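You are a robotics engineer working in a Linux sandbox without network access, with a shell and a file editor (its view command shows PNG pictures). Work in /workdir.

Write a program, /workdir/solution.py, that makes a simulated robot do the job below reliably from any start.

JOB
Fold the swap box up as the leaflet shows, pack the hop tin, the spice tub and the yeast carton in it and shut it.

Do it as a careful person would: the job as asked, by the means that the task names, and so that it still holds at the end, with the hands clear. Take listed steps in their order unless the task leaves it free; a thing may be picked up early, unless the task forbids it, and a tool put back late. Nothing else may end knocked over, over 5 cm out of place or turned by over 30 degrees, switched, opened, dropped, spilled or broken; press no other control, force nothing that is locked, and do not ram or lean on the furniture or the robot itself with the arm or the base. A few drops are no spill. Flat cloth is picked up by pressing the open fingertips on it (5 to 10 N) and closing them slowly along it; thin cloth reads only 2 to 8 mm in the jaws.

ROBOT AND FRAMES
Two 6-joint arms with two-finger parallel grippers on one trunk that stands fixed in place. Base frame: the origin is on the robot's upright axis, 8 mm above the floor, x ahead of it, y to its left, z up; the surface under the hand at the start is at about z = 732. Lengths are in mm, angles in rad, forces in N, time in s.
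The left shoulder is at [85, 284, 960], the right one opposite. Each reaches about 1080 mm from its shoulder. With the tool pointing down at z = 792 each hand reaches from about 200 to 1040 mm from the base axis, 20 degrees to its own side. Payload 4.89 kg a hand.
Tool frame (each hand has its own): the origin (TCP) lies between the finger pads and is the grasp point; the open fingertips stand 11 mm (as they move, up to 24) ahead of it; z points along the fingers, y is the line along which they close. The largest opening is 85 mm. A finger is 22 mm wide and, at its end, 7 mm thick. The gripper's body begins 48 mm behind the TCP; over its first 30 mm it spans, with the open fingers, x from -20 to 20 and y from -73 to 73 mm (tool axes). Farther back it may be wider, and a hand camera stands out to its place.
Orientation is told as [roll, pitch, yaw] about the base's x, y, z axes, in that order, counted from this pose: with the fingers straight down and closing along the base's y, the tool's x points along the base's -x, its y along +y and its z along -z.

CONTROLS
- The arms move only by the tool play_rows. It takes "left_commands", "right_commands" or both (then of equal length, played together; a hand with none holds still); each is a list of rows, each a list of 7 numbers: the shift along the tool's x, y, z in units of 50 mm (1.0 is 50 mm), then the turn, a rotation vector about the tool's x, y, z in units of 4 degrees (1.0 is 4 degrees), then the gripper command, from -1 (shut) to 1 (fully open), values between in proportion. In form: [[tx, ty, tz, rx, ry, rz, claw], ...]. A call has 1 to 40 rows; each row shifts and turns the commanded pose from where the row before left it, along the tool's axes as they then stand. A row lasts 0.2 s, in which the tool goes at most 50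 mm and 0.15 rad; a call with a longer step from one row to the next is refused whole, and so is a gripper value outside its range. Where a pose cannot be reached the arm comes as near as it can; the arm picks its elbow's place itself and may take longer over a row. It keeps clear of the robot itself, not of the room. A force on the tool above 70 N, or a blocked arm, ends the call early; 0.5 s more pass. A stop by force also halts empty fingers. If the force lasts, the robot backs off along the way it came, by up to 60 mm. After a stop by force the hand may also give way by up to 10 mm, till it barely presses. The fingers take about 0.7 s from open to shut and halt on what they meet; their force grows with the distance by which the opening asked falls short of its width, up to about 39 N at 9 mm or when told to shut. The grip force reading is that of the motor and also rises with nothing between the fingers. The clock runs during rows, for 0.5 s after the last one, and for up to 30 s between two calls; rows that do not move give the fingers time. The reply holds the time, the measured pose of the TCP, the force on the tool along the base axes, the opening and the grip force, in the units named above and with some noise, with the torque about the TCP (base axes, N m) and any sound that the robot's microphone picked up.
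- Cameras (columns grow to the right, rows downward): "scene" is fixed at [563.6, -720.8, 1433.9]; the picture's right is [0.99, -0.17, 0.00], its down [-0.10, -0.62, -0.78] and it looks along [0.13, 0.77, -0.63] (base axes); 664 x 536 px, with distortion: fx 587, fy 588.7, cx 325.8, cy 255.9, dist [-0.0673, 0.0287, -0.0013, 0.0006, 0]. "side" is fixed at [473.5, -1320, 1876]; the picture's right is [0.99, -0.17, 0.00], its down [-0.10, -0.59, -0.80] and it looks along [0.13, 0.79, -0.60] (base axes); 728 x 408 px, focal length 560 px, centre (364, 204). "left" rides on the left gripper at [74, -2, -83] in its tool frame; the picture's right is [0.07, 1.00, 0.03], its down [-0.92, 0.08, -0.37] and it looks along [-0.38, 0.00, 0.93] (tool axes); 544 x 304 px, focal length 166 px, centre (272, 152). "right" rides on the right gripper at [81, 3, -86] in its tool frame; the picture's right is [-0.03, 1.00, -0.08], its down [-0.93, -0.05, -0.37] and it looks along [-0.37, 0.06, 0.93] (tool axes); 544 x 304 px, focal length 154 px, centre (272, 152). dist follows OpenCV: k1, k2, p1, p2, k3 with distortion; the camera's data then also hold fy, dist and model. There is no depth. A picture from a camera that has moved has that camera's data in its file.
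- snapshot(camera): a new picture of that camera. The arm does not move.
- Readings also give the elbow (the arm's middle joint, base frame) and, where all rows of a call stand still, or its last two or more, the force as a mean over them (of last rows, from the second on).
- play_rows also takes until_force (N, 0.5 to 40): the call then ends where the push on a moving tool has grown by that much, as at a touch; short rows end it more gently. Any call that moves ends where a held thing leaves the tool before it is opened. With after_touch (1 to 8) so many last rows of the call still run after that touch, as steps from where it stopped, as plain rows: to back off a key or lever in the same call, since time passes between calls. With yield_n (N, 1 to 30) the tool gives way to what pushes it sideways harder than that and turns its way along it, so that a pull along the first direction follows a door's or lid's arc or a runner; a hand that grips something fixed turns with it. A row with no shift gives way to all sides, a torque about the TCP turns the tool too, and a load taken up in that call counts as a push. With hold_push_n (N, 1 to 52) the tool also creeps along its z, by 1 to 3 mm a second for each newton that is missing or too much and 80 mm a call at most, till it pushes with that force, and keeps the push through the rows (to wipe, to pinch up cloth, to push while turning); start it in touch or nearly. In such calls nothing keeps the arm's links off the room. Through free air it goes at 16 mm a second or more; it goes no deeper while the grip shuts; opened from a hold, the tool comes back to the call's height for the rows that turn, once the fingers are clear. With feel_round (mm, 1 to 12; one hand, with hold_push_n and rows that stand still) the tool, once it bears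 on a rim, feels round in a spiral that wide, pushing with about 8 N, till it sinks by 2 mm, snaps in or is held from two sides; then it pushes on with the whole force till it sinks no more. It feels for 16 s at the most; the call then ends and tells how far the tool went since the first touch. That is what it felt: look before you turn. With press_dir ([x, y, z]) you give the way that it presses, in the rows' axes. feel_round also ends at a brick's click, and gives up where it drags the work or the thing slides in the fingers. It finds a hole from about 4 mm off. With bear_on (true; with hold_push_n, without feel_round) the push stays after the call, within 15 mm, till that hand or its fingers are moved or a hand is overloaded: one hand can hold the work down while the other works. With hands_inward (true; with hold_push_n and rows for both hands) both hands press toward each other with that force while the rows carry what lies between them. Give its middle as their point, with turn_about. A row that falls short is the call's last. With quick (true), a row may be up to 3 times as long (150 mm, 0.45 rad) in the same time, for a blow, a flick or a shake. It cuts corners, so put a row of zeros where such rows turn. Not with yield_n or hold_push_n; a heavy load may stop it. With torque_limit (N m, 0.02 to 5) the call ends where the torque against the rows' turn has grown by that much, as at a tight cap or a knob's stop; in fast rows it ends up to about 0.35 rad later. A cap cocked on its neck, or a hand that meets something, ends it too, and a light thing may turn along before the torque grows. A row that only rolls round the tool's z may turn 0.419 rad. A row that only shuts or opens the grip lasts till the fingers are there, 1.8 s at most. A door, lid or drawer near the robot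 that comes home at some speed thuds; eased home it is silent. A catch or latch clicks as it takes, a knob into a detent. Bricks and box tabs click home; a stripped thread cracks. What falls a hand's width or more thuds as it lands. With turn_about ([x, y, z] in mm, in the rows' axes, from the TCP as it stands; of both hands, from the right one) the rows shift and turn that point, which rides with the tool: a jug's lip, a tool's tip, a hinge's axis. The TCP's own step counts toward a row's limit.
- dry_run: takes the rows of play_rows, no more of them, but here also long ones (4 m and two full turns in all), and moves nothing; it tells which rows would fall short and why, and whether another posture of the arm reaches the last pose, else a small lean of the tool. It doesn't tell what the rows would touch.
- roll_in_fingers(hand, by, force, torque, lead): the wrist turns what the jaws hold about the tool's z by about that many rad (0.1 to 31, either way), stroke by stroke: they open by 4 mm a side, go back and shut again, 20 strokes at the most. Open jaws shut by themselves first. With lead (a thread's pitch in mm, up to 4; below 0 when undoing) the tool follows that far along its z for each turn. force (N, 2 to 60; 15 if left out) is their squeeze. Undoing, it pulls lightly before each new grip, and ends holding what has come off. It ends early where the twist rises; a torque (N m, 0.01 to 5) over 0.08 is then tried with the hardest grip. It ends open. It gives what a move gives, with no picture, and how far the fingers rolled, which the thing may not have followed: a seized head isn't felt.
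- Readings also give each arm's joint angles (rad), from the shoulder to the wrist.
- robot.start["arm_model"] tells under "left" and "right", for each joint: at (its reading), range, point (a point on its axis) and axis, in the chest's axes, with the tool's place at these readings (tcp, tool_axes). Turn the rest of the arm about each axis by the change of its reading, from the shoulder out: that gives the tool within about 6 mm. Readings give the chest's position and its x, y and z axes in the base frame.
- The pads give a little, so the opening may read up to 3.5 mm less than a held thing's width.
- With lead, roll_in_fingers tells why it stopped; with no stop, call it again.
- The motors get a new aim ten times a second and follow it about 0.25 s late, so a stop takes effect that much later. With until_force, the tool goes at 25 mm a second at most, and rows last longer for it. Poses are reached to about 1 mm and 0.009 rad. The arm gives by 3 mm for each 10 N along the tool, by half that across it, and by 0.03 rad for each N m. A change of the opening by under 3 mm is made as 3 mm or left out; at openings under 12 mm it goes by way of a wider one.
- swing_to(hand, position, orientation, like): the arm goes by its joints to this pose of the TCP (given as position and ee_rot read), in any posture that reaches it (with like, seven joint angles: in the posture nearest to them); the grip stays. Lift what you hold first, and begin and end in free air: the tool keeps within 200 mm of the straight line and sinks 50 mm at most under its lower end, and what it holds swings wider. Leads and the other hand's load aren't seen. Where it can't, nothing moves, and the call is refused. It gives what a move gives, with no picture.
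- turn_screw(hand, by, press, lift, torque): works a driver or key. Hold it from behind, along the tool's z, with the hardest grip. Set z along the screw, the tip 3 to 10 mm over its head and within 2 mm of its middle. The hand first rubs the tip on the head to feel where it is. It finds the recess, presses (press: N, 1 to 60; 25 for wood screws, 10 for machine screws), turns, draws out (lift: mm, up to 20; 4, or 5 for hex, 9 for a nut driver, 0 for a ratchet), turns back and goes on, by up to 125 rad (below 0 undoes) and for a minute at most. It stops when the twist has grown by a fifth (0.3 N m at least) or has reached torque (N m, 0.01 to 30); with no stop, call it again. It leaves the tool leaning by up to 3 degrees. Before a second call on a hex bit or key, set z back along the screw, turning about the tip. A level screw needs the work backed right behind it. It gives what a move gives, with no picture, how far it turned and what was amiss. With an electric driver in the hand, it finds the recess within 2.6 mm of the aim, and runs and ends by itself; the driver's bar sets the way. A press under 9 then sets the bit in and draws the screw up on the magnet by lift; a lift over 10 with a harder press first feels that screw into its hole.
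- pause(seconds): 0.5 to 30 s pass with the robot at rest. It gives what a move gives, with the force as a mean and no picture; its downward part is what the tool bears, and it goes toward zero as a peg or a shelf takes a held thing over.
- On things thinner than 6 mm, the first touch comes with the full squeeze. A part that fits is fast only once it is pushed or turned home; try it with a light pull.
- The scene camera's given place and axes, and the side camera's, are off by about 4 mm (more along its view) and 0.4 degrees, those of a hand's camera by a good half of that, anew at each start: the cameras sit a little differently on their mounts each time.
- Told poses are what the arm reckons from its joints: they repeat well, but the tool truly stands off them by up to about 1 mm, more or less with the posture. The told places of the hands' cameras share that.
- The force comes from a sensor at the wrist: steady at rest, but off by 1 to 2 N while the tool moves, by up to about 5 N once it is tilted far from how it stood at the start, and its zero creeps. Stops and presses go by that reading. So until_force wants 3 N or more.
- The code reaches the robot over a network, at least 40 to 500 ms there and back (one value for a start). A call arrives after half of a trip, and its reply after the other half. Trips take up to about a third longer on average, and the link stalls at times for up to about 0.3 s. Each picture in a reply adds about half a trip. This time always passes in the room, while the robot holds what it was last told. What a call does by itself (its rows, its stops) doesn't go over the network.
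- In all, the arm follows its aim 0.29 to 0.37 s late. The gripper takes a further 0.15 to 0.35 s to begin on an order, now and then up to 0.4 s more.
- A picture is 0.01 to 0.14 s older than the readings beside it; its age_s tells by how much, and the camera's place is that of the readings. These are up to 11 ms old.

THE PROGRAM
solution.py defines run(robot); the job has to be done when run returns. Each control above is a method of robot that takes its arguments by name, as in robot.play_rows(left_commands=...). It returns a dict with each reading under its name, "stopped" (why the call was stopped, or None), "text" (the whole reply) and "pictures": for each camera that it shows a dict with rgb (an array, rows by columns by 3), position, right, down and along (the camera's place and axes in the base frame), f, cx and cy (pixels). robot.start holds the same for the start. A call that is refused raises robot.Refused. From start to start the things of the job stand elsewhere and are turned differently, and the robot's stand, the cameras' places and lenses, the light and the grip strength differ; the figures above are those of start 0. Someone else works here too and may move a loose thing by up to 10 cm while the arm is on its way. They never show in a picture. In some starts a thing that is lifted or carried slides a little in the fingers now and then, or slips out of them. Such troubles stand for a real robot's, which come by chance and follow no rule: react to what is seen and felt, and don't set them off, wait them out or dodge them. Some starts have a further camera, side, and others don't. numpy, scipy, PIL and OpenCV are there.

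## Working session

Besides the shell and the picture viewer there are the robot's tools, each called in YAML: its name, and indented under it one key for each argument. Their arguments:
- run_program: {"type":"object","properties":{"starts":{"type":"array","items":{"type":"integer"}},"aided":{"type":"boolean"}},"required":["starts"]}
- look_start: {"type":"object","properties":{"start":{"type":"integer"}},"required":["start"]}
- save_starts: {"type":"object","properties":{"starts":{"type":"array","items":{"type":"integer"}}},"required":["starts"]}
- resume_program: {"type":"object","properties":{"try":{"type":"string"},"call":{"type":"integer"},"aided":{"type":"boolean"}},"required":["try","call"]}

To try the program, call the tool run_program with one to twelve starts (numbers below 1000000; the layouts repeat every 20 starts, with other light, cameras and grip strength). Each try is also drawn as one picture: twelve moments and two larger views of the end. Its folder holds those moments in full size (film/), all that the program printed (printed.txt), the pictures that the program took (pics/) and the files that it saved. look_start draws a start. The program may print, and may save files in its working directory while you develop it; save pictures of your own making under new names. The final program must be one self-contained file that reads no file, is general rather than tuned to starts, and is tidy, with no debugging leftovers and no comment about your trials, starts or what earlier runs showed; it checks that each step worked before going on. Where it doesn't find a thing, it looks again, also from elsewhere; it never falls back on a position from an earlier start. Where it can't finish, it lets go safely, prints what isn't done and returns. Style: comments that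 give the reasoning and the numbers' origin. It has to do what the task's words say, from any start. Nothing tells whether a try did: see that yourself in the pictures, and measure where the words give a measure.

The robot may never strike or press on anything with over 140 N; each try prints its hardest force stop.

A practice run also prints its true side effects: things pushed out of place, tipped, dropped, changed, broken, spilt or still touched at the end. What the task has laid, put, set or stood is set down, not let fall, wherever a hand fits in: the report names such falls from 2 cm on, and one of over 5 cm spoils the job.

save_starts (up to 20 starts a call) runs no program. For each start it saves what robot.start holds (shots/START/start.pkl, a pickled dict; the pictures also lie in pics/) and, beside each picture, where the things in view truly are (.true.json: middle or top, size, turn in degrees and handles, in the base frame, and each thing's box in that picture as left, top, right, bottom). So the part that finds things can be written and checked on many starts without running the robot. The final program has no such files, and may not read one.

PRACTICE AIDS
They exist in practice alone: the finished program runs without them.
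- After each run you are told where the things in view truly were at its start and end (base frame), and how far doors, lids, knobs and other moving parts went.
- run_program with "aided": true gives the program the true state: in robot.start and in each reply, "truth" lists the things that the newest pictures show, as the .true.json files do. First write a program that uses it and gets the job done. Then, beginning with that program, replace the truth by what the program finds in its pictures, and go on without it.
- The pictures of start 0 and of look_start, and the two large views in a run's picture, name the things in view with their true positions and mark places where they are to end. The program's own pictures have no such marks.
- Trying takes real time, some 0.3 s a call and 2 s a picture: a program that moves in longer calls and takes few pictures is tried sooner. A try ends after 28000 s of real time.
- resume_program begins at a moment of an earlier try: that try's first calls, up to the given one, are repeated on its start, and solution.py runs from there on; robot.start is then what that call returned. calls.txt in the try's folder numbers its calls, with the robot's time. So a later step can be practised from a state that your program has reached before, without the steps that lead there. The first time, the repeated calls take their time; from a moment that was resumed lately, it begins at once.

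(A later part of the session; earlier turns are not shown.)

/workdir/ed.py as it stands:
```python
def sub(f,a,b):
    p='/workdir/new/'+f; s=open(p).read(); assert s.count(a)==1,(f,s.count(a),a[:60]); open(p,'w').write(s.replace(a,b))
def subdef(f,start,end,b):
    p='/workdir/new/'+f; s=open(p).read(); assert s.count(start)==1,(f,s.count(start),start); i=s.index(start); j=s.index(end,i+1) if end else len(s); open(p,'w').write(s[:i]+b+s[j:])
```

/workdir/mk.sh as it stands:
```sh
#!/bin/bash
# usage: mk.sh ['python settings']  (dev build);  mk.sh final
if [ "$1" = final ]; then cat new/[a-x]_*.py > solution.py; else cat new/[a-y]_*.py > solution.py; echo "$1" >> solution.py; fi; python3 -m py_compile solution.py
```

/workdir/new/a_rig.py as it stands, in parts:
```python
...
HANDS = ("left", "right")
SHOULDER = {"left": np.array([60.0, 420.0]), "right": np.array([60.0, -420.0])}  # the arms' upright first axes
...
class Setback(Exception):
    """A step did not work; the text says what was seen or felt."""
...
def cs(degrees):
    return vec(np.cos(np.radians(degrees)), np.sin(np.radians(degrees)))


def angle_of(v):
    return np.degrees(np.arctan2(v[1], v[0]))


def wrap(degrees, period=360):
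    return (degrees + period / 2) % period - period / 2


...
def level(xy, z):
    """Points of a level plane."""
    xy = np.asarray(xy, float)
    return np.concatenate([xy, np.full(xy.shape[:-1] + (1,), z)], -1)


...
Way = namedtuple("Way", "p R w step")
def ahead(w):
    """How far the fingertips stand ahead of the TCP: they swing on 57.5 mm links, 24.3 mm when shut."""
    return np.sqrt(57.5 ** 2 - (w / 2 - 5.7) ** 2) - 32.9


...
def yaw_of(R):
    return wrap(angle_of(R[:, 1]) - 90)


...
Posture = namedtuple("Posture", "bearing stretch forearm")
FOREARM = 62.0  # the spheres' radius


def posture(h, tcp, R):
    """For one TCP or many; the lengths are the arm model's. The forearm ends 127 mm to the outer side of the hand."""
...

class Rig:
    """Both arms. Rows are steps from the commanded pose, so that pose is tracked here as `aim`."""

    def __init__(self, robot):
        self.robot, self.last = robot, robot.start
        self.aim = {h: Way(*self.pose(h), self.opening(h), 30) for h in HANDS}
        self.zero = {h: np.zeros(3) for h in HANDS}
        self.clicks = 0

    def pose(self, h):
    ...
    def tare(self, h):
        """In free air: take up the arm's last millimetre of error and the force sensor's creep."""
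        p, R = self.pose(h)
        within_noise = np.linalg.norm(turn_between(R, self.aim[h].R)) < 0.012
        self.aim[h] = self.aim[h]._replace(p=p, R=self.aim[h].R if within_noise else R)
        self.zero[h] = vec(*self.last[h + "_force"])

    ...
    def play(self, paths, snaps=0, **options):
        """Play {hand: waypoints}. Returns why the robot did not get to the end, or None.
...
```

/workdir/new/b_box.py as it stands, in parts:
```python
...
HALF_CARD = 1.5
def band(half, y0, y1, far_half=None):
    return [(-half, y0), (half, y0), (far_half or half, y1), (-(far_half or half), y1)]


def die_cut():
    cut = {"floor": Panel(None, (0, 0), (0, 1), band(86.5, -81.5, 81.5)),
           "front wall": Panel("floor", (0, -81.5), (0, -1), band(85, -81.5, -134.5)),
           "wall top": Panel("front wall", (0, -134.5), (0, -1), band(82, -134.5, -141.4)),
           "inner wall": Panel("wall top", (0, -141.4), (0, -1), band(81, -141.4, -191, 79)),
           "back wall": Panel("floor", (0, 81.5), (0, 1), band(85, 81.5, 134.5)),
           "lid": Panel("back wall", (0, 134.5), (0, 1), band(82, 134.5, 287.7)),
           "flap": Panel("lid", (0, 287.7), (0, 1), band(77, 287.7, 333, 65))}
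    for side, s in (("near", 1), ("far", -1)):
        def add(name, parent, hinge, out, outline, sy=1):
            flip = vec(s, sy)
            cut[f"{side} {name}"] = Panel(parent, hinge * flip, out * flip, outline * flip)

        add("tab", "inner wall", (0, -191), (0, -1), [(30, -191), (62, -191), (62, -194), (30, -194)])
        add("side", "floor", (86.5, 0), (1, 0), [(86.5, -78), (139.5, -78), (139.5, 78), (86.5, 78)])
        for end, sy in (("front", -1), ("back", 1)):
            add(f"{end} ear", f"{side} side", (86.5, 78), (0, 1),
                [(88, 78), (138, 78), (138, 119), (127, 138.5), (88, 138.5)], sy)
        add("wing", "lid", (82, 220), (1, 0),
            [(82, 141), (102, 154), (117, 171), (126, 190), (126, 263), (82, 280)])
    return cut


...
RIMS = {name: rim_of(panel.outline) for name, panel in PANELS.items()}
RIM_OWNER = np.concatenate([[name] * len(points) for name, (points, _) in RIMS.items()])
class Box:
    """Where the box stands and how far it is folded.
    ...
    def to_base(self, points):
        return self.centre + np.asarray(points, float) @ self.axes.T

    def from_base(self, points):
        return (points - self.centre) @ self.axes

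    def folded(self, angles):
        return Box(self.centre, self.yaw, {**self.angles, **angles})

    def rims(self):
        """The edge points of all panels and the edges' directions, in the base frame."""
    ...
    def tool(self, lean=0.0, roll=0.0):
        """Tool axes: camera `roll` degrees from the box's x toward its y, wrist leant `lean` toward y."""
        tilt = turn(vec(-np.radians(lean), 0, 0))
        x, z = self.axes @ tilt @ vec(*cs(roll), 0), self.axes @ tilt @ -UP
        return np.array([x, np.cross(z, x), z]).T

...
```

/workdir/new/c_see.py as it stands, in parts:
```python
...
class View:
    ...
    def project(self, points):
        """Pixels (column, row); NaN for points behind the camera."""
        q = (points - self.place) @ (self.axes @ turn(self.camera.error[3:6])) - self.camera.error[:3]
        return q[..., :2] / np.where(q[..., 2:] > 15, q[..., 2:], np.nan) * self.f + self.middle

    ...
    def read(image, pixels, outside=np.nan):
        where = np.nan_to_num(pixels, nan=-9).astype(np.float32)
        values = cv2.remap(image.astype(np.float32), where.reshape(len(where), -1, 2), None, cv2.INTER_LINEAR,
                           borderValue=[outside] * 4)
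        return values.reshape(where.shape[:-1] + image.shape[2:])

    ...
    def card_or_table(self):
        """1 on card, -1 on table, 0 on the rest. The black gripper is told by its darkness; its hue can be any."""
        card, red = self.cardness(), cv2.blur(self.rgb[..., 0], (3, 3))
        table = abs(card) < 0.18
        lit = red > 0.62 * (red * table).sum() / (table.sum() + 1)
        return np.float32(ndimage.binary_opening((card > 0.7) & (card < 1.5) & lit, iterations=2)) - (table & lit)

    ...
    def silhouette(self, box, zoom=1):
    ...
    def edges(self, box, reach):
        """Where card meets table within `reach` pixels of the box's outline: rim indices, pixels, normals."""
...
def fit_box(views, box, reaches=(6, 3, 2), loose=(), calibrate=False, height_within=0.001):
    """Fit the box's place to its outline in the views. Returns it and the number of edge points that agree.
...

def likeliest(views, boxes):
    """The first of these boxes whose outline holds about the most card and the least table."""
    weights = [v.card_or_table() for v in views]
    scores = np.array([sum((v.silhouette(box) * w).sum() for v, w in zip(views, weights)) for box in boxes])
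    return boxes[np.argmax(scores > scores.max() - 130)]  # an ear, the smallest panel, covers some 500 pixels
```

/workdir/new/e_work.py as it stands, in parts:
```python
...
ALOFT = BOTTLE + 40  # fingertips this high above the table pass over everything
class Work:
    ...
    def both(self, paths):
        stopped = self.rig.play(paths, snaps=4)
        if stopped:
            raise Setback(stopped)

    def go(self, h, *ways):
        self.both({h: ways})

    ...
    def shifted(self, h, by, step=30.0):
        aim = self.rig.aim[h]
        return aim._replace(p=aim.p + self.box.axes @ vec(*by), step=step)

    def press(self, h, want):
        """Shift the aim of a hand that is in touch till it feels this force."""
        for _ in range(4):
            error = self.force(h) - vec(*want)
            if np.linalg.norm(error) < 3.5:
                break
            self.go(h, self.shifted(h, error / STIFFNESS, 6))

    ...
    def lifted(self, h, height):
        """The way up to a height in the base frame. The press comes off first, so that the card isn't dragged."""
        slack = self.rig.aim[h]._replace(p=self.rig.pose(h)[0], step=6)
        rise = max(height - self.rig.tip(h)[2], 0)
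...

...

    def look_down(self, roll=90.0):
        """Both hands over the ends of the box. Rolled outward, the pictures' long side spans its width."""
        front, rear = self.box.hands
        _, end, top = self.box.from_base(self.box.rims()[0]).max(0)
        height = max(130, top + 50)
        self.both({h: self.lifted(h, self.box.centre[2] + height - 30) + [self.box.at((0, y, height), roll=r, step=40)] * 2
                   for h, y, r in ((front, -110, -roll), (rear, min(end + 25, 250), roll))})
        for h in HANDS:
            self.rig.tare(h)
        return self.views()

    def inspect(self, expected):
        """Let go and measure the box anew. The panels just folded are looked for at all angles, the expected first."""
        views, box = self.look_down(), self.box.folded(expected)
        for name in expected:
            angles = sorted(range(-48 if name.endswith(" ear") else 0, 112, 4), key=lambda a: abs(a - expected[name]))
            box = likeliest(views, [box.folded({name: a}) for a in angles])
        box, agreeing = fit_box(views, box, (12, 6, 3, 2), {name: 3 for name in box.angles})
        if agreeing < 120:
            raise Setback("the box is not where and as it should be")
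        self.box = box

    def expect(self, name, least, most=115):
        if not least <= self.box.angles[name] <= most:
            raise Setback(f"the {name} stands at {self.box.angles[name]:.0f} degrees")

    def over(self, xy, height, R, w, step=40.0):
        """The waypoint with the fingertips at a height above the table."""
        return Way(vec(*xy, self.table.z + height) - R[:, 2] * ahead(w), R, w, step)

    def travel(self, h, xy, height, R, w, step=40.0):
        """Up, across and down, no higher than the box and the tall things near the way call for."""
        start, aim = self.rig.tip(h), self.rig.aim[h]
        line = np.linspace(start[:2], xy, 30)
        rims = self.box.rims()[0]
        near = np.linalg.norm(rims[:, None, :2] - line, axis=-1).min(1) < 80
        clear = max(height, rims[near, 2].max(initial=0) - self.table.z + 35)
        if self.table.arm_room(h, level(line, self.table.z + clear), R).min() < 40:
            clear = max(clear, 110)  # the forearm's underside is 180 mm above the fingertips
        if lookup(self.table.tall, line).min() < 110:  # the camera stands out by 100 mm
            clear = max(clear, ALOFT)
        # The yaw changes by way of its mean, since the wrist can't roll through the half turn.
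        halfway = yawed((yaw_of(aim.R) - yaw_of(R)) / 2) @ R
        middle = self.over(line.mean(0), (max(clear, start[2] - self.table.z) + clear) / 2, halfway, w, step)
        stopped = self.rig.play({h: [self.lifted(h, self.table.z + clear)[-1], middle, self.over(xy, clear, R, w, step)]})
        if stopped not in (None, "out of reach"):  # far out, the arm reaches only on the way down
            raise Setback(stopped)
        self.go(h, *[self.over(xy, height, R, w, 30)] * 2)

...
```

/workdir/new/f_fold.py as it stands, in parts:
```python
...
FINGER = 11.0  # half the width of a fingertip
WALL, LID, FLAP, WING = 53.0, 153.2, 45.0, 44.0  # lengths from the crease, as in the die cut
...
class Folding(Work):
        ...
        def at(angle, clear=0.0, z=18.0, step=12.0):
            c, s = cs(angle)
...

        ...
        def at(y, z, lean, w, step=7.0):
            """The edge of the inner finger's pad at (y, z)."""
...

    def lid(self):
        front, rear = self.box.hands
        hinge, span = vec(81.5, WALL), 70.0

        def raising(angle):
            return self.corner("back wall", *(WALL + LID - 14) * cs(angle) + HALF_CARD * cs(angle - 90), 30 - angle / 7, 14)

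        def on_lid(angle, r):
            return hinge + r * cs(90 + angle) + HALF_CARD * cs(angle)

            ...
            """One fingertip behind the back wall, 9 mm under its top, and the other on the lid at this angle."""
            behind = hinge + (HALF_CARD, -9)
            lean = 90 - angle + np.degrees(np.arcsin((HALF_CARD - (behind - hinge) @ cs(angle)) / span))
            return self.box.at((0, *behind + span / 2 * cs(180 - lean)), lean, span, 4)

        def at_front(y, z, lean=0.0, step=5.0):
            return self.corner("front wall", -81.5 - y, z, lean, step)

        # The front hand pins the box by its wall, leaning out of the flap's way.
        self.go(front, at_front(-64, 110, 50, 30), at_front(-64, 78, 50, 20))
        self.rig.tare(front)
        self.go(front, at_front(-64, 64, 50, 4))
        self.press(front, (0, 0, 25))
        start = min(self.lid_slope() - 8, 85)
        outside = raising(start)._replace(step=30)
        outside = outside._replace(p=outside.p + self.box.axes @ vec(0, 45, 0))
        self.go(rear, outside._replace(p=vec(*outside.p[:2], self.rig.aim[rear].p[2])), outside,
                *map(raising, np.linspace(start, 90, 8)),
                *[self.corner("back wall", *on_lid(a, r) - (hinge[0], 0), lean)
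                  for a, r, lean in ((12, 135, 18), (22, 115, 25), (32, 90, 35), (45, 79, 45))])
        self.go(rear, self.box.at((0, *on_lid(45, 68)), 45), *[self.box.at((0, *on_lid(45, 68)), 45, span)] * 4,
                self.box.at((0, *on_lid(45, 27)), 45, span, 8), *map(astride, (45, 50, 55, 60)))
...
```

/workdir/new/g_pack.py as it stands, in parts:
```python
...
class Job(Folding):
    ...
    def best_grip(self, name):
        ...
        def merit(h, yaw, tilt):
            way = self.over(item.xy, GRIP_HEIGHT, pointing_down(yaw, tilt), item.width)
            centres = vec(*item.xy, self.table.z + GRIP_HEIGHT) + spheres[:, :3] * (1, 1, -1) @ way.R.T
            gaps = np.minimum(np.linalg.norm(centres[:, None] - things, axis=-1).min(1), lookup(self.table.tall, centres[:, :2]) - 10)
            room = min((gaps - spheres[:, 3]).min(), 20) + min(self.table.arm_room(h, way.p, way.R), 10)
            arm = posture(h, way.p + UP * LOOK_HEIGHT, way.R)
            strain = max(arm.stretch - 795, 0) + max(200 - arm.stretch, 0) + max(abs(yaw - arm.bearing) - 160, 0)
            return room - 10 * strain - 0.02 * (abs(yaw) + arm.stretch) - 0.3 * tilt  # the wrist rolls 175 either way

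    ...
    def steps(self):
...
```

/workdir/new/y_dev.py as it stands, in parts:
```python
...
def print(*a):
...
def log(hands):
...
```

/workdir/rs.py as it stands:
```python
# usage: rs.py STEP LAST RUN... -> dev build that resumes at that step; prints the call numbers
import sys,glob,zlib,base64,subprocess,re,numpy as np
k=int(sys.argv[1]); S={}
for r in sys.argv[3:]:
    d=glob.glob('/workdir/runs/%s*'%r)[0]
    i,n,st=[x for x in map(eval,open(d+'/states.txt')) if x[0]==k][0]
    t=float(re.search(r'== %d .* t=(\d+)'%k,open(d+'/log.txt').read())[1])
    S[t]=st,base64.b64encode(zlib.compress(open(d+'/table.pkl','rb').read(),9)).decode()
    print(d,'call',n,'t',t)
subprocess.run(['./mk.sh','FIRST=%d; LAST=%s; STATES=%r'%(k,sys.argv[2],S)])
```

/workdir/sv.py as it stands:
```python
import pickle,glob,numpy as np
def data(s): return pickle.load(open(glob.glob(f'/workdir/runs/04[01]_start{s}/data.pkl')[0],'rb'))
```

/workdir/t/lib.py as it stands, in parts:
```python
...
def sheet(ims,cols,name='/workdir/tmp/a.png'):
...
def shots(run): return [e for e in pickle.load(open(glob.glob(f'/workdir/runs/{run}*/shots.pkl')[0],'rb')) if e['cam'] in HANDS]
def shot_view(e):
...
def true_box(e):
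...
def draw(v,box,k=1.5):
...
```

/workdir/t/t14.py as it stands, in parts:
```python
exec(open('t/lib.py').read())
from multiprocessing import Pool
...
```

```bash
cd /workdir && cat > t/t15.py <<'E'
exec(open('t/lib.py').read())
from collections import defaultdict
for tag in sys.argv[1:]:
  R=defaultdict(list)
  for d in sorted(glob.glob('runs/050_*')+glob.glob('runs/049_*')):
    S=[e for e in shots(d[5:]) if e['where'].startswith(tag)][-2:]
    for e in S:
        v=shot_view(e); B=true_box(e)
        B=Box((*B.centre[:2],e['state']['box'][0][2]),B.yaw,B.angles)
        idx,seen,n=v.edges(B,3); P,A=B.rims()
        m=((v.project(P[idx])-seen)*n).sum(1)+v.camera.error[6]
        depth=((P[idx]-v.place)@v.axes)[:,2]
        flat=Box((0,0,0),180).from_base(Box((0,0,0),180).rims()[0])
        for i,mm,dp in zip(idx,m,depth):
            a=np.concatenate([r[1] for r in RIMS.values()])[i]
            R[(RIM_OWNER[i],round(float(angle_of(a))),float(np.sign(flat[i,2])))].append(-mm*dp/v.f)
  print(tag)
  for k in sorted(R):
    if len(R[k])>60: print('  ',k,len(R[k]),'%.1f +- %.1f'%(np.median(R[k]),np.std(R[k])))
E
python3 t/t15.py make_room/ flap/ back_wall/ 2>&1 | sed "s/np.str_//" | head -120
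```

```text
make_room/
   (('far back ear'), 0, -1.0) 157 -2.4 +- 1.6
   (('far back ear'), 61, -1.0) 153 -0.1 +- 1.8
   (('far back ear'), 61, 1.0) 160 -0.4 +- 1.7
   (('far back ear'), 90, 1.0) 357 -0.4 +- 2.0
   (('far front ear'), -90, 1.0) 237 0.5 +- 1.4
   (('far front ear'), -61, 1.0) 171 0.6 +- 1.5
   (('far front ear'), 0, -1.0) 239 -0.5 +- 1.3
   (('far front ear'), 0, 1.0) 66 0.6 +- 1.6
   (('far side'), 90, 1.0) 1130 1.0 +- 1.7
   (('far tab'), 0, -1.0) 159 1.7 +- 1.2
   (('far tab'), 0, 1.0) 159 1.7 +- 1.2
   (('far wing'), 21, -1.0) 225 1.5 +- 1.3
   (('far wing'), 21, 1.0) 262 1.7 +- 1.6
   (('far wing'), 90, 1.0) 411 0.7 +- 2.0
   (('far wing'), 115, 1.0) 161 0.4 +- 2.0
   (('far wing'), 131, 1.0) 156 1.2 +- 1.9
   (('flap'), -105, 1.0) 213 0.4 +- 1.9
   (('flap'), 105, 1.0) 207 0.2 +- 1.4
   (('flap'), 180, -1.0) 704 0.6 +- 1.6
   (('flap'), 180, 1.0) 731 0.5 +- 1.7
   (('inner wall'), -92, 1.0) 220 2.4 +- 1.1
   (('inner wall'), 92, 1.0) 188 2.5 +- 1.2
   (('inner wall'), 180, -1.0) 367 2.0 +- 0.9
   (('inner wall'), 180, 1.0) 376 1.9 +- 1.0
   (('near back ear'), 90, 1.0) 326 0.2 +- 1.6
   (('near back ear'), 119, -1.0) 146 0.4 +- 1.8
   (('near back ear'), 119, 1.0) 154 0.3 +- 1.7
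   (('near back ear'), 180, -1.0) 157 -2.2 +- 1.4
   (('near front ear'), -119, 1.0) 162 0.5 +- 1.5
   (('near front ear'), -90, 1.0) 219 0.3 +- 1.4
   (('near front ear'), 180, -1.0) 235 -0.9 +- 1.4
   (('near front ear'), 180, 1.0) 68 -0.1 +- 1.8
   (('near side'), 90, 1.0) 1042 0.5 +- 1.4
   (('near tab'), 180, -1.0) 169 1.7 +- 1.3
   (('near tab'), 180, 1.0) 174 1.7 +- 1.3
   (('near wing'), 49, 1.0) 144 1.0 +- 1.5
   (('near wing'), 65, 1.0) 152 0.2 +- 1.7
   (('near wing'), 90, 1.0) 374 0.9 +- 1.3
   (('near wing'), 159, -1.0) 221 1.9 +- 1.3
   (('near wing'), 159, 1.0) 267 1.6 +- 1.5
flap/
   (('back wall'), -90, 1.0) 271 1.3 +- 0.9
   (('back wall'), 90, 1.0) 273 1.4 +- 1.1
   (('far side'), 90, -1.0) 539 0.6 +- 0.9
   (('far wing'), 21, -1.0) 253 -0.6 +- 1.4
   (('far wing'), 90, -1.0) 388 0.6 +- 1.4
   (('far wing'), 115, -1.0) 145 0.4 +- 1.3
   (('far wing'), 131, -1.0) 136 0.9 +- 1.3
   (('flap'), -105, 1.0) 211 0.8 +- 1.4
   (('flap'), 105, 1.0) 218 -0.4 +- 1.7
   (('flap'), 180, -1.0) 642 -2.0 +- 0.8
   (('floor'), 0, -1.0) 66 -1.2 +- 0.9
   (('front wall'), -90, -1.0) 297 1.5 +- 1.4
   (('front wall'), 0, -1.0) 880 -1.7 +- 0.9
   (('front wall'), 90, -1.0) 289 1.4 +- 1.3
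   (('near side'), 90, -1.0) 511 0.9 +- 1.0
   (('near wing'), 49, -1.0) 140 0.7 +- 1.4
   (('near wing'), 65, -1.0) 145 0.1 +- 1.4
   (('near wing'), 90, -1.0) 392 -0.3 +- 1.6
   (('near wing'), 159, -1.0) 258 -0.5 +- 1.4
back_wall/
   (('back wall'), -90, -1.0) 73 2.0 +- 1.0
   (('back wall'), -90, 1.0) 81 1.3 +- 1.1
   (('back wall'), 90, -1.0) 82 2.6 +- 1.3
   (('back wall'), 90, 1.0) 111 1.9 +- 1.3
   (('far side'), 90, -1.0) 831 0.5 +- 1.0
   (('far side'), 180, -1.0) 91 2.0 +- 1.4
   (('far wing'), 21, -1.0) 259 -0.0 +- 1.5
   (('far wing'), 90, -1.0) 407 0.3 +- 1.3
   (('far wing'), 147, -1.0) 63 -1.4 +- 1.8
   (('flap'), -105, -1.0) 65 0.3 +- 1.4
   (('flap'), 0, -1.0) 795 -0.7 +- 0.7
   (('flap'), 105, -1.0) 68 -0.3 +- 1.3
   (('floor'), 0, -1.0) 72 -1.1 +- 1.1
   (('front wall'), -90, -1.0) 300 1.0 +- 1.7
   (('front wall'), 0, -1.0) 880 -1.8 +- 1.0
   (('front wall'), 90, -1.0) 300 1.3 +- 1.6
   (('front wall'), 180, -1.0) 144 1.5 +- 1.6
   (('lid'), 180, -1.0) 821 -0.6 +- 0.7
   (('near back ear'), 0, -1.0) 142 -1.4 +- 1.5
   (('near side'), 0, -1.0) 86 1.6 +- 1.7
   (('near side'), 90, -1.0) 1133 0.9 +- 1.2
   (('near side'), 180, -1.0) 277 -2.0 +- 1.4
   (('near wing'), 33, -1.0) 81 -1.8 +- 1.7
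   (('near wing'), 49, 1.0) 85 -1.0 +- 1.1
   (('near wing'), 65, 1.0) 139 -1.0 +- 1.0
   (('near wing'), 90, -1.0) 384 0.2 +- 1.3
   (('near wing'), 159, -1.0) 217 -0.2 +- 1.4
   (('wall top'), 0, -1.0) 119 1.1 +- 1.6
```

```bash
cd /workdir && grep -n -B4 -A12 'out of reach' runs/050_start107/log.txt | cut -c1-190 | head -50; cat ed.py
```

```text
224-#246 584s pack/pick K [-227.1  318.6   60.6] [-0.2 -0.2 -0.6] w76.3/0
225-#247 587s pack/pick K [-227.3  318.7   11. ] [-0.3  0.6 -0.1] w76.3/0
226-#248 588s pack/pick K [-228.   318.2    9.2] [ 0.   0.6 -0.4] w55.1/0
227-#249 590s pack/pick K [-227.9  318.2    9.3] [ 0.2  0.3 -0.3] w54.8/18
228:   >> left hand out of reach, approached as far as the arm can: row 14 (row 14: joint 3 at its end (1 is at the shoulder); short by 9.0 mm and 0.07 rad)
229-#250 593s pack/set_down/travel K [-175.2  229.8  274.1] [-0.6  0.2 -0.8] w54.8/18
230:   >> left hand out of reach, approached as far as the arm can: row 1 (row 1: joint 3 at its end (1 is at the shoulder); short by 16.0 mm and 0.087 rad)
231-#251 594s pack/set_down/travel K [-170.9  225.5  268.3] [-0.7  0.4 -0.2] w54.8/18
232:!! SETBACK out of reach
233:pack the hop tin: out of reach
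234-#252 603s back_off K [-173.   225.    69.1] [ 0.2  0.8 -0.2] w54.8/18
235-#253 607s back_off K [-173.5  225.     9.2] [0.8 0.  0.8] w54.8/18
236-#254 608s back_off K [-173.2  224.    11.3] [0.6 0.2 0.3] w64.7/0
237-#255 610s back_off K [-172.4  224.   149.5] [-0.5  0.1 -0.9] w64.7/0 F [ 161.1 -305.2  292.7] [ 0.2 -0.4 -0.1]
238-== 12 pack the hop tin #255 t=610
239-#256 612s pack/hover/park/travel F [ 163.2 -303.8  293.7] [ 0.4 -0.3 -0.2]
240-#257 613s pack/hover/park/travel F [ 163.1 -303.9  293.7] [ 0.5 -0.3 -0.3]
241:   >> left hand out of reach, approached as far as the arm can: row 5 (row 5: joint 3 at its end (1 is at the shoulder); short by 2.0 mm and 0.07 rad)
242-#258 615s pack/hover/travel K [-168.6  222.3  278.2] [-0.3  0.4  0.1] w84.7/0
243-#259 618s pack/hover/travel K [-170.8  225.3   60.6] [-0.4 -1.2  0.5] w84.7/0
244-#260 619s pack/hover K [-170.7  225.2   60.8] [-0.2 -0.4  0.1] w84.7/0
245-#262 621s pack/hover K [-170.7  225.2   60.8] [-0.2 -0.2 -0.1] w84.7/0
246-#264 622s pack/pick K [-172.4  223.9   60.3] [ 0.1  0.6 -1.3] w74.8/0
247-#265 625s pack/pick K [-172.6  223.8   10.5] [-0.5  0.1 -0.8] w74.8/0
248-#266 626s pack/pick K [-172.5  223.6    8.3] [-0.3  0.6 -1.3] w55.1/3
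249-#267 628s pack/pick K [-172.6  223.7    9.1] [-0.1  0.7 -1.2] w55.1/17
250-#268 633s pack/set_down/travel K [-40.5 -11.4 274. ] [ 0.1  0.2 -1.6] w55.1/17
251-#269 635s pack/set_down/travel K [-39.7 -11.3  44.4] [-0.1 -0.2 -0.8] w55.1/18
252-#270 638s pack/set_down K [-40.4 -11.5  11.5] [-0.3  0.3  0.5] w55.1/17
253-#271 640s pack/set_down K [-40.4 -11.5  13.4] [-0.5  0.1 -0.4] w63.2/0
def sub(f,a,b):
    p='/workdir/new/'+f; s=open(p).read(); assert s.count(a)==1,(f,s.count(a),a[:60]); open(p,'w').write(s.replace(a,b))
def subdef(f,start,end,b):
    p='/workdir/new/'+f; s=open(p).read(); assert s.count(start)==1,(f,s.count(start),start); i=s.index(start); j=s.index(end,i+1) if end else len(s); open(p,'w').write(s[:i]+b+s[j:])
```

```bash
cd /workdir && cat > /tmp/e.py <<'E'
exec(open('/workdir/ed.py').read())
sub('a_rig.py','''class Rig:
''','''def within_reach(h, way):
    """The waypoint, drawn toward the shoulder as far as need be: high up, the arm reaches 60 mm less far."""
    inward = level(SHOULDER[h] - way.p[:2], 0)
    places = way.p + np.arange(0, 101, 5)[:, None] * inward / np.linalg.norm(inward)
    return way._replace(p=places[np.argmin(posture(h, places, way.R).stretch.clip(STRETCHED))])


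class Rig:
''')
sub('a_rig.py','''FOREARM = 62.0  # the spheres' radius
''','''FOREARM = 62.0  # the spheres' radius
STRETCHED = 795.0  # as far as the elbow's range allows, less a margin
''')
sub('g_pack.py','arm.stretch - 795','arm.stretch - STRETCHED')
subdef('e_work.py','''        stopped = self.rig.play({h: [self.lifted(h, self.table.z + clear)[-1]''','''        self.go(h, *[self.over(xy, height, R, w, 30)] * 2)''',
'''        ways = self.lifted(h, self.table.z + clear)[-1], middle, self.over(xy, clear, R, w, step)
        self.go(h, *[within_reach(h, way) for way in ways])
''')
sub('b_box.py','band(85, -81.5, -134.5)','band(86.5, -81.5, -134.5)')
sub('b_box.py','band(85, 81.5, 134.5)','band(86.5, 81.5, 134.5)')
E
python3 /tmp/e.py
cat > t/t16.py <<'E'
exec(open('t/lib.py').read())
import re
# stretch at the poses where rows fell short
for d in sorted(glob.glob('runs/04[6-9]_*')+glob.glob('runs/050_*')):
    L=open(d+'/log.txt').read().split('\n')
    for i,l in enumerate(L):
        if 'out of reach, app' in l: print(d[5:],l[5:20],l[-75:],'|',L[i+1][:70])
E
python3 t/t16.py | head -20; ls runs/050_start107; sed -n '250,252p' runs/050_start107/calls.txt | cut -c1-300
```

```text
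048_start87  left hand out  : joint 3 at its end (1 is at the shoulder); short by 8.0 mm and 0.052 rad) | #249 579s pack/set_down/travel K [-172.4  230.2  272.5] [ 1.3  0.3 -0.
048_start87  left hand out  : joint 3 at its end (1 is at the shoulder); short by 12.0 mm and 0.07 rad) | #250 580s pack/set_down/travel K [-166.8  222.4  264.2] [ 0.8  0.4 -0.
048_start87  left hand out   4: joint 3 at its end (1 is at the shoulder); short by 8.0 mm and 0.0 rad) | #257 599s pack/pick/hover/travel K [-168.4  220.2  264.8] [ 0.6 -0.1 -
050_start107  left hand out  4: joint 3 at its end (1 is at the shoulder); short by 9.0 mm and 0.07 rad) | #250 593s pack/set_down/travel K [-175.2  229.8  274.1] [-0.6  0.2 -0.
050_start107  left hand out   joint 3 at its end (1 is at the shoulder); short by 16.0 mm and 0.087 rad) | #251 594s pack/set_down/travel K [-170.9  225.5  268.3] [-0.7  0.4 -0.
050_start107  left hand out  5: joint 3 at its end (1 is at the shoulder); short by 2.0 mm and 0.07 rad) | #258 615s pack/hover/travel K [-168.6  222.3  278.2] [-0.3  0.4  0.1] 
calls.txt
film
film.png
log.txt
pics
printed.txt
shots.pkl
solution.py
states.txt
table.pkl
250 593.4 s play_rows
251 594.3 s play_rows
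252 603.1 s play_rows
```

```bash
cd /workdir && cat > t/t16.py <<'E'
exec(open('t/lib.py').read())
import json
S=shots('050_start107')
for n in (245,261):
  e=[e for e in S if e['n']<=n][-1]; v=shot_view(e); B=Box(*e['state']['box'])
  e0=[x for x in S if x['cam']=='left' and 'look_down' in x['where']][-1]; v0=shot_view(e0); B0=Box(*e0['state']['box'])
  R0=B0.tool(roll=90 if B0.hands[1]=='left' else -90); M=R0.T@v0.axes; R=v.axes@M.T
  print(e['n'],e['cam'],yaw_of(R),np.degrees(np.arccos(-R[2,2])))
  for tip in ((-228,318,9),(-228,318,60),(-228,318,274),(-200,275,274),(-175,230,274),(-168.6,222.3,278),(-40,-11,274)):
    w=Way(B.to_base(tip)-R[:,2]*ahead(55),R,55,30); print(tip,w.p,posture('left',w.p,R).stretch.round(),within_reach('left',w).p-w.p)
E
python3 t/t16.py
```

```text
245 left -150.19158162306044 25.059396064201962
(-228, 318, 9) [902.5 164.  775.7] 708.0 [0. 0. 0.]
(-228, 318, 60) [902.5 164.  826.7] 709.0 [0. 0. 0.]
(-228, 318, 274) [ 902.5  164.  1040.7] 756.0 [0. 0. 0.]
(-200, 275, 274) [ 871.1  123.4 1040.7] 745.0 [0. 0. 0.]
(-175, 230, 274) [ 842.6   80.6 1040.7] 740.0 [0. 0. 0.]
(-168.6, 222.3, 278) [ 835.5   73.4 1044.7] 739.0 [0. 0. 0.]
(-40, -11, 274) [ 688.4 -148.6 1040.7] 766.0 [0. 0. 0.]
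261 left -44.8000112429074 nan
(-228, 318, 9) [910.  168.2 777.6] 779.0 [0. 0. 0.]
(-228, 318, 60) [910.  168.2 828.6] 785.0 [0. 0. 0.]
(-228, 318, 274) [ 910.   168.2 1042.6] 842.0 [-52.7  15.6   0. ]
(-200, 275, 274) [ 878.6  127.6 1042.6] 826.0 [-33.   11.8   0. ]
(-175, 230, 274) [ 850.1   84.8 1042.6] 816.0 [-23.    9.8   0. ]
(-168.6, 222.3, 278) [ 843.1   77.6 1046.6] 814.0 [-22.9  10.    0. ]
(-40, -11, 274) [ 696.  -144.5 1042.6] 809.0 [-11.2  10.    0. ]/workdir/t/t16.py:8: RuntimeWarning: invalid value encountered in arccos
  print(e['n'],e['cam'],yaw_of(R),np.degrees(np.arccos(-R[2,2])))
```

```bash
cd /workdir && cat > /tmp/e.py <<'E'
exec(open('/workdir/ed.py').read())
sub('e_work.py','for way in ways])','for way in self.rig.steps(h, ways)])')
sub('c_see.py','''def likeliest(''','''def fit_folded(views, box, names):
    """Like fit_box, but the named panels are first looked for at all angles, from the expected one outward."""
    for name in names:
        angles = sorted(range(-48 if name.endswith(" ear") else 0, 112, 4), key=lambda a: abs(a - box.angles[name]))
        box = likeliest(views, [box.folded({name: a}) for a in angles])
    return fit_box(views, box, (12, 6, 3, 2), {name: 3 for name in box.angles})


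def find_pushed(views, box):
    """Roughly where a box is that has been pushed by up to 150 mm and turned by up to 30 degrees."""
    for axis in 2 * [(0, 10, 0), (10, 0, 0), (0, 0, 2)]:
        moves = np.outer(sorted(range(-15, 16), key=abs), axis)
        box = likeliest(views, [Box(box.to_base((x, y, 0)), box.yaw + yaw, box.angles) for x, y, yaw in moves])
    return box


def likeliest(''')
s=open('/workdir/new/c_see.py').read()
i,j=s.index('def fit_folded'),s.index('def likeliest')
open('/workdir/new/c_see.py','w').write(s[:i]+s[j:].rstrip('\n')+'\n\n\n'+s[i:j].rstrip('\n')+'\n')
subdef('e_work.py','    def look_down(','    def expect(','''    def look_down(self, roll=90.0, height=130.0):
        """Both hands over the ends of the box. Rolled outward, the pictures' long side spans its width."""
        front, rear = self.box.hands
        _, end, top = self.box.from_base(self.box.rims()[0]).max(0)
        height = max(height, top + 50)
        self.both({h: self.lifted(h, self.box.centre[2] + height - 30) + [self.box.at((0, y, height), roll=r, step=40)] * 2
                   for h, y, r in ((front, -110, -roll), (rear, min(end + 25, 250), roll))})
        for h in HANDS:
            self.rig.tare(h)
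        return self.views()

    def inspect(self, expected):
        """Let go and measure the box anew, above all the panels that are expected at new angles."""
        box, agreeing = fit_folded(self.look_down(), self.box.folded(expected), expected)
        if agreeing < 140:  # of 200 to 400 edge points in view
            views, box = self.look_down(height=ALOFT), self.box.folded(expected)
            for _ in range(2):
                box, agreeing = fit_folded(views, find_pushed(views, box), expected)
        if agreeing < 140:
            raise Setback("the box is not where and as it should be")
        self.box = box

''')
sub('f_fold.py','''        # The front hand pins the box by its wall, leaning out of the flap's way.
        self.go(front, at_front(-64, 110, 50, 30), at_front(-64, 78, 50, 20))
        self.rig.tare(front)
        self.go(front, at_front(-64, 64, 50, 4))
        self.press(front, (0, 0, 25))
''','''        self.pin_front_wall()
''')
sub('f_fold.py','''    def lid(self):
''','''    def pin_front_wall(self):
        """Hold the box down by the 7 mm wide top of its wall, with the corner of a finger that leans out of the flap's way."""
        front, (c, s) = self.box.hands[0], FINGER * cs(50)
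        top = WALL + HALF_CARD
        for y in (-79.5, -83, -76):
            self.go(front, *[self.box.at((0, y + c, top + s + z), -50, step=20) for z in (40, 7)])
            self.rig.tare(front)
            self.go(front, self.shifted(front, (0, 0, -14), 4))
            self.press(front, (0, 0, 25))
            if self.tip(front)[2] - s > top - 3.5:
                return
        raise Setback("the finger slides off the front wall")

    def lid(self):
''')
E
python3 /tmp/e.py
grep -h "shut/lid/press" runs/04[6-9]_*/log.txt runs/050_*/log.txt | sed 's/.*F \[//; s/\].*//' | awk '{print $3}' | sort -n | uniq -c | tr '\n' ';'; echo
grep -h SEEN runs/04[6-9]_*/log.txt runs/050_*/log.txt | awk '{print $2}' | sort -n | head -20 | tr '\n' ' '
cat > t/t17.py <<'E'
exec(open('t/lib.py').read())
def show(b,T): return np.r_[b.from_base(T.centre),wrap(T.yaw-b.yaw)],*['%s %.0f/%.0f'%(n,a,T.angles[n]) for n,a in b.angles.items() if abs(a-T.angles[n])>5.5]
S=[e for e in shots('050_start104') if e['where'].startswith('shut/inspect')][2:4]
V=[shot_view(e) for e in S]; ex={"back wall": 36, "lid": 4}; b=Box(*S[0]['state']['box']).folded(ex); T=true_box(S[1])
for _ in range(2):
    t=time.time(); b=find_pushed(V,b); print(*show(b,T)); b,a=fit_folded(V,b,ex); print(a,*show(b,T),time.time()-t)
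for d in sorted(glob.glob('runs/050_*')):
    S=[e for e in shots(d[5:]) if e['where'].startswith('shut/inspect')][:2]
    V=[shot_view(e) for e in S]; b,a=fit_folded(V,Box(*S[0]['state']['box']).folded({**ex,'front wall':90}),ex); print(d,a,*show(b,true_box(S[1])))
E
python3 t/t17.py
```

```text
      1 55.2;      1 56.8;      1 57.8;      1 59.2;      1 61.5;      1 61.8;      2 61.9;      1 62.1;      4 62.2;      2 62.3;      2 62.4;      4 62.5;      3 62.6;      6 62.7;      2 62.8;      2 62.9;      1 63.1;
44 47 48 178 191 192 203 208 215 216 217 219 221 221 221 221 222 226 230 230 [-2.8 -0.4  0.7  0.4] flap 51/39 back wall 36/55 lid 4/16
250 [ 0.5 -1.7  0.7  0.5] flap 50/39 back wall 34/55 lid 6/16 0.892545223236084
[ 0.5 -1.7  0.7  0.5] flap 50/39 back wall 34/55 lid 6/16
249 [ 0.5 -1.2  0.7  0.5] flap 49/39 back wall 34/55 lid 7/16 0.8935916423797607
runs/050_start100 425 [ 0.2 -1.1  0.9 -0.2] flap 46/40
runs/050_start101 379 [-0.7 -2.1  0.1  0.5] flap 50/40
runs/050_start102 400 [ 0.1 -2.1  0.9  0.4] flap 48/40
runs/050_start104 371 [-0.5 -3.9  0.7  0.3] flap 51/40
runs/050_start105 385 [ 0.3 -0.3  0.1 -0.4] flap 49/40
runs/050_start106 374 [ 0.2 -0.6  0.5  0.4] flap 50/40
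runs/050_start107 396 [ 0.5 -1.5  0.7 -0.3] flap 49/40
runs/050_start108 399 [ 0.8 -1.2  0.7  0. ] flap 46/40
runs/050_start109 420 [ 1.3 -2.7  1.7 -0.2] flap 48/39
runs/050_start117 413 [ 0.6 -1.8  0.9  0.1] flap 49/40
runs/050_start119 385 [ 0.1 -1.8  0.4 -0. ] flap 49/40
```

```bash
cd /workdir && cat > t/t18.py <<'E'
exec(open('t/lib.py').read())
S=[e for e in shots('050_start104') if e['where'].startswith('shut/inspect')][2:4]
V=[shot_view(e) for e in S]; ex={"back wall": 36, "lid": 4}; b=Box(*S[0]['state']['box']).folded(ex); T=true_box(S[1])
b=find_pushed(V,b)
W=[v.card_or_table() for v in V]
print([int(sum((v.silhouette(b.folded({'back wall':a}))*w).sum() for v,w in zip(V,W))) for a in range(20,100,4)])
b,a=fit_folded(V,b,ex)
sheet([draw(v,b,1) for v in V]+[np.dstack([w*127+127]*3) for w in W],2)
E
python3 t/t18.py
```

```text
[11047, 11705, 12199, 12578, 12878, 12561, 12441, 12301, 11964, 11684, 11539, 11381, 11042, 10519, 9927, 9290, 8586, 7942, 7442, 7024]
```

View /workdir/tmp/a.png

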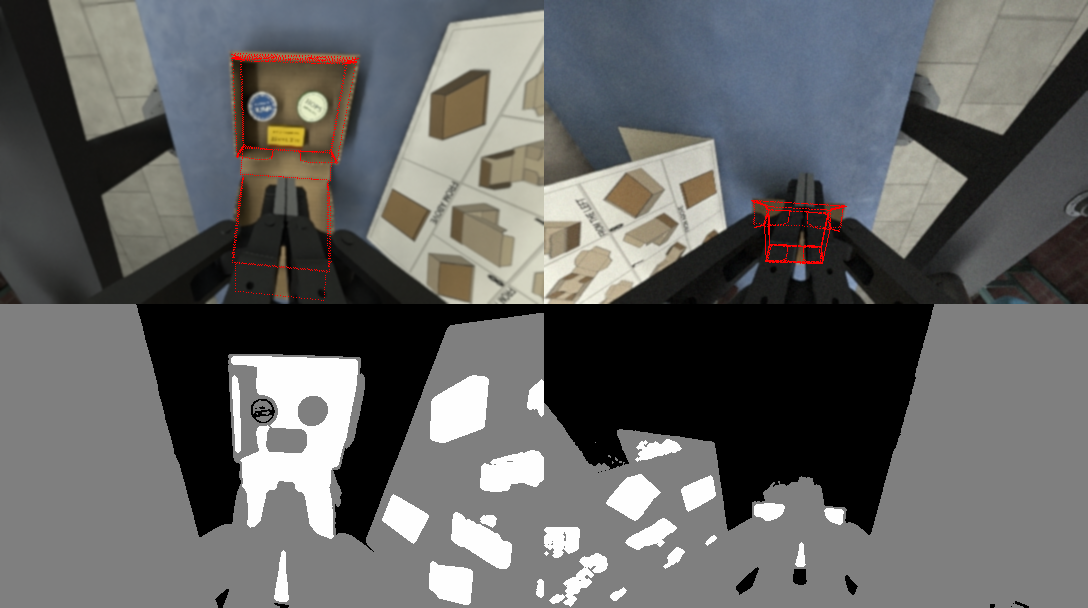

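```bash
cd /workdir && cat > /tmp/e.py <<'E'
exec(open('/workdir/ed.py').read())
sub('e_work.py','''            views, box = self.look_down(height=ALOFT), self.box.folded(expected)
            for _ in range(2):
                box, agreeing = fit_folded(views, find_pushed(views, box), expected)
''','''            self.box = find_pushed(self.look_down(height=ALOFT), self.box)
            box, agreeing = fit_folded(self.look_down(), self.box.folded(expected), expected)
''')
s=open('/workdir/new/e_work.py').read().replace('agreeing < 140','agreeing < 120'); open('/workdir/new/e_work.py','w').write(s)
sub('f_fold.py','> top - 3.5:','> top - 3:')
E
python3 /tmp/e.py; python3 rs.py 15 99 050_start104
```

```text
/workdir/runs/050_start104 call 274 t 654.0
```

resume_program:
  try: "050_start104"
  call: 290
  aided: true

```text
start 104: the program ran to its end; ended at 805 s after 71 calls; force stops 0; side effects: none; picture: runs/051_start104/film.png
truly, at the start (base frame, mm): swap box middle [587.0, 218.0, 740.0], turned -158.0 degrees; hop tin middle [579.0, -231.0, 750.0], turned -29.0 degrees; swap box inside top [588.0, 216.0, 742.0], turned -158.0 degrees; spice tub middle [414.0, 458.0, 751.0], turned -161.0 degrees; yeast carton middle [639.0, 656.0, 749.0], turned 153.0 degrees; swap box right back ear middle [522.0, 76.0, 740.0], turned to 0.0 degrees (shut 90.0, open 0.0); swap box right lid wing middle [571.0, -19.0, 740.0], turned to 0.0 degrees (shut 90.0, open 0.0); swap box inner wall middle [525.0, 374.0, 740.0], turned to -0.0 degrees (shut 90.0, open 0.0); swap box wall top middle [536.0, 346.0, 740.0], turned to -0.0 degrees (shut 90.0, open 0.0); swap box right side middle [482.0, 176.0, 740.0], turned to -0.0 degrees (shut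 90.0, open 0.0); swap box right front ear middle [442.0, 276.0, 740.0], turned to -0.0 degrees (shut 90.0, open 0.0); swap box front wall middle [547.0, 319.0, 740.0], turned to -0.0 degrees (shut 90.0, open 0.0); swap box back wall middle [627.0, 117.0, 740.0], turned to -0.0 degrees (shut 90.0, open 0.0); swap box lid middle [665.0, 22.0, 740.0], turned to 0.0 degrees (shut 90.0, open 0.0); swap box left front ear middle [652.0, 360.0, 740.0], turned to -0.0 degrees (shut 90.0, open 0.0); swap box lid flap middle [702.0, -70.0, 740.0], turned to 0.0 degrees (shut 90.0, open 0.0)
truly, at the end (base frame, mm): swap box middle [572.0, 314.0, 740.0], turned -173.0 degrees; hop tin middle [609.0, 326.0, 753.0], turned -23.0 degrees; swap box inside top [573.0, 312.0, 742.0], turned -173.0 degrees; spice tub middle [528.0, 313.0, 754.0], turned -161.0 degrees; yeast carton middle [576.0, 264.0, 752.0], turned -173.0 degrees; swap box lid flap middle [603.0, 69.0, 887.0], turned to 39.3 degrees (shut 90.0, open 0.0); swap box wall top middle [563.0, 392.0, 793.0], turned to 94.9 degrees (shut 90.0, open 0.0); swap box front wall middle [562.0, 395.0, 767.0], turned to 89.5 degrees (shut 90.0, open 0.0); swap box inner wall middle [563.0, 388.0, 767.0], turned to 84.3 degrees (shut 90.0, open 0.0); swap box left front ear middle [619.0, 399.0, 767.0], turned to 89.6 degrees (shut 90.0, open 0.0); swap box right front ear middle [506.0, 385.0, 767.0], turned to 89.6 degrees (shut 90.0, open 0.0); swap box left side middle [658.0, 325.0, 767.0], turned to 89.8 degrees (shut 90.0, open 0.0); swap box right side middle [487.0, 303.0, 767.0], turned to 90.2 degrees (shut 90.0, open 0.0); swap box lid middle [596.0, 129.0, 814.0], turned to 16.4 degrees (shut 90.0, open 0.0);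 swap box right lid wing middle [515.0, 130.0, 832.0], turned to 95.2 degrees (shut 90.0, open 0.0); swap box left lid wing middle [674.0, 150.0, 832.0], turned to 94.6 degrees (shut 90.0, open 0.0)
truly, parts that move: swap box right back ear turns from 90 (shut) to 0 (open) degrees: 0 at the start, -51.7 to 148.8 on the way, 86.1 at the end; swap box right lid wing turns from 90 (shut) to 0 (open) degrees: 0 at the start, 0 to 161.3 on the way, 95.2 at the end; swap box inner wall turns from 90 (shut) to 0 (open) degrees: -0 at the start, -0 to 110.3 on the way, 84.3 at the end; swap box wall top turns from 90 (shut) to 0 (open) degrees: -0 at the start, -0 to 97.5 on the way, 94.9 at the end; swap box right side turns from 90 (shut) to 0 (open) degrees: -0 at the start, -0 to 152.8 on the way, 90.2 at the end; swap box right front ear turns from 90 (shut) to 0 (open) degrees: -0 at the start, -51.7 to 146.8 on the way, 89.6 at the end; swap box front wall turns from 90 (shut) to 0 (open) degrees: -0 at the start, -0 to 90.6 on the way, 89.5 at the end; swap box back wall turns from 90 (shut) to 0 (open) degrees: -0 at the start, -0.1 to 65.2 on the way, 54.6 at the end
```

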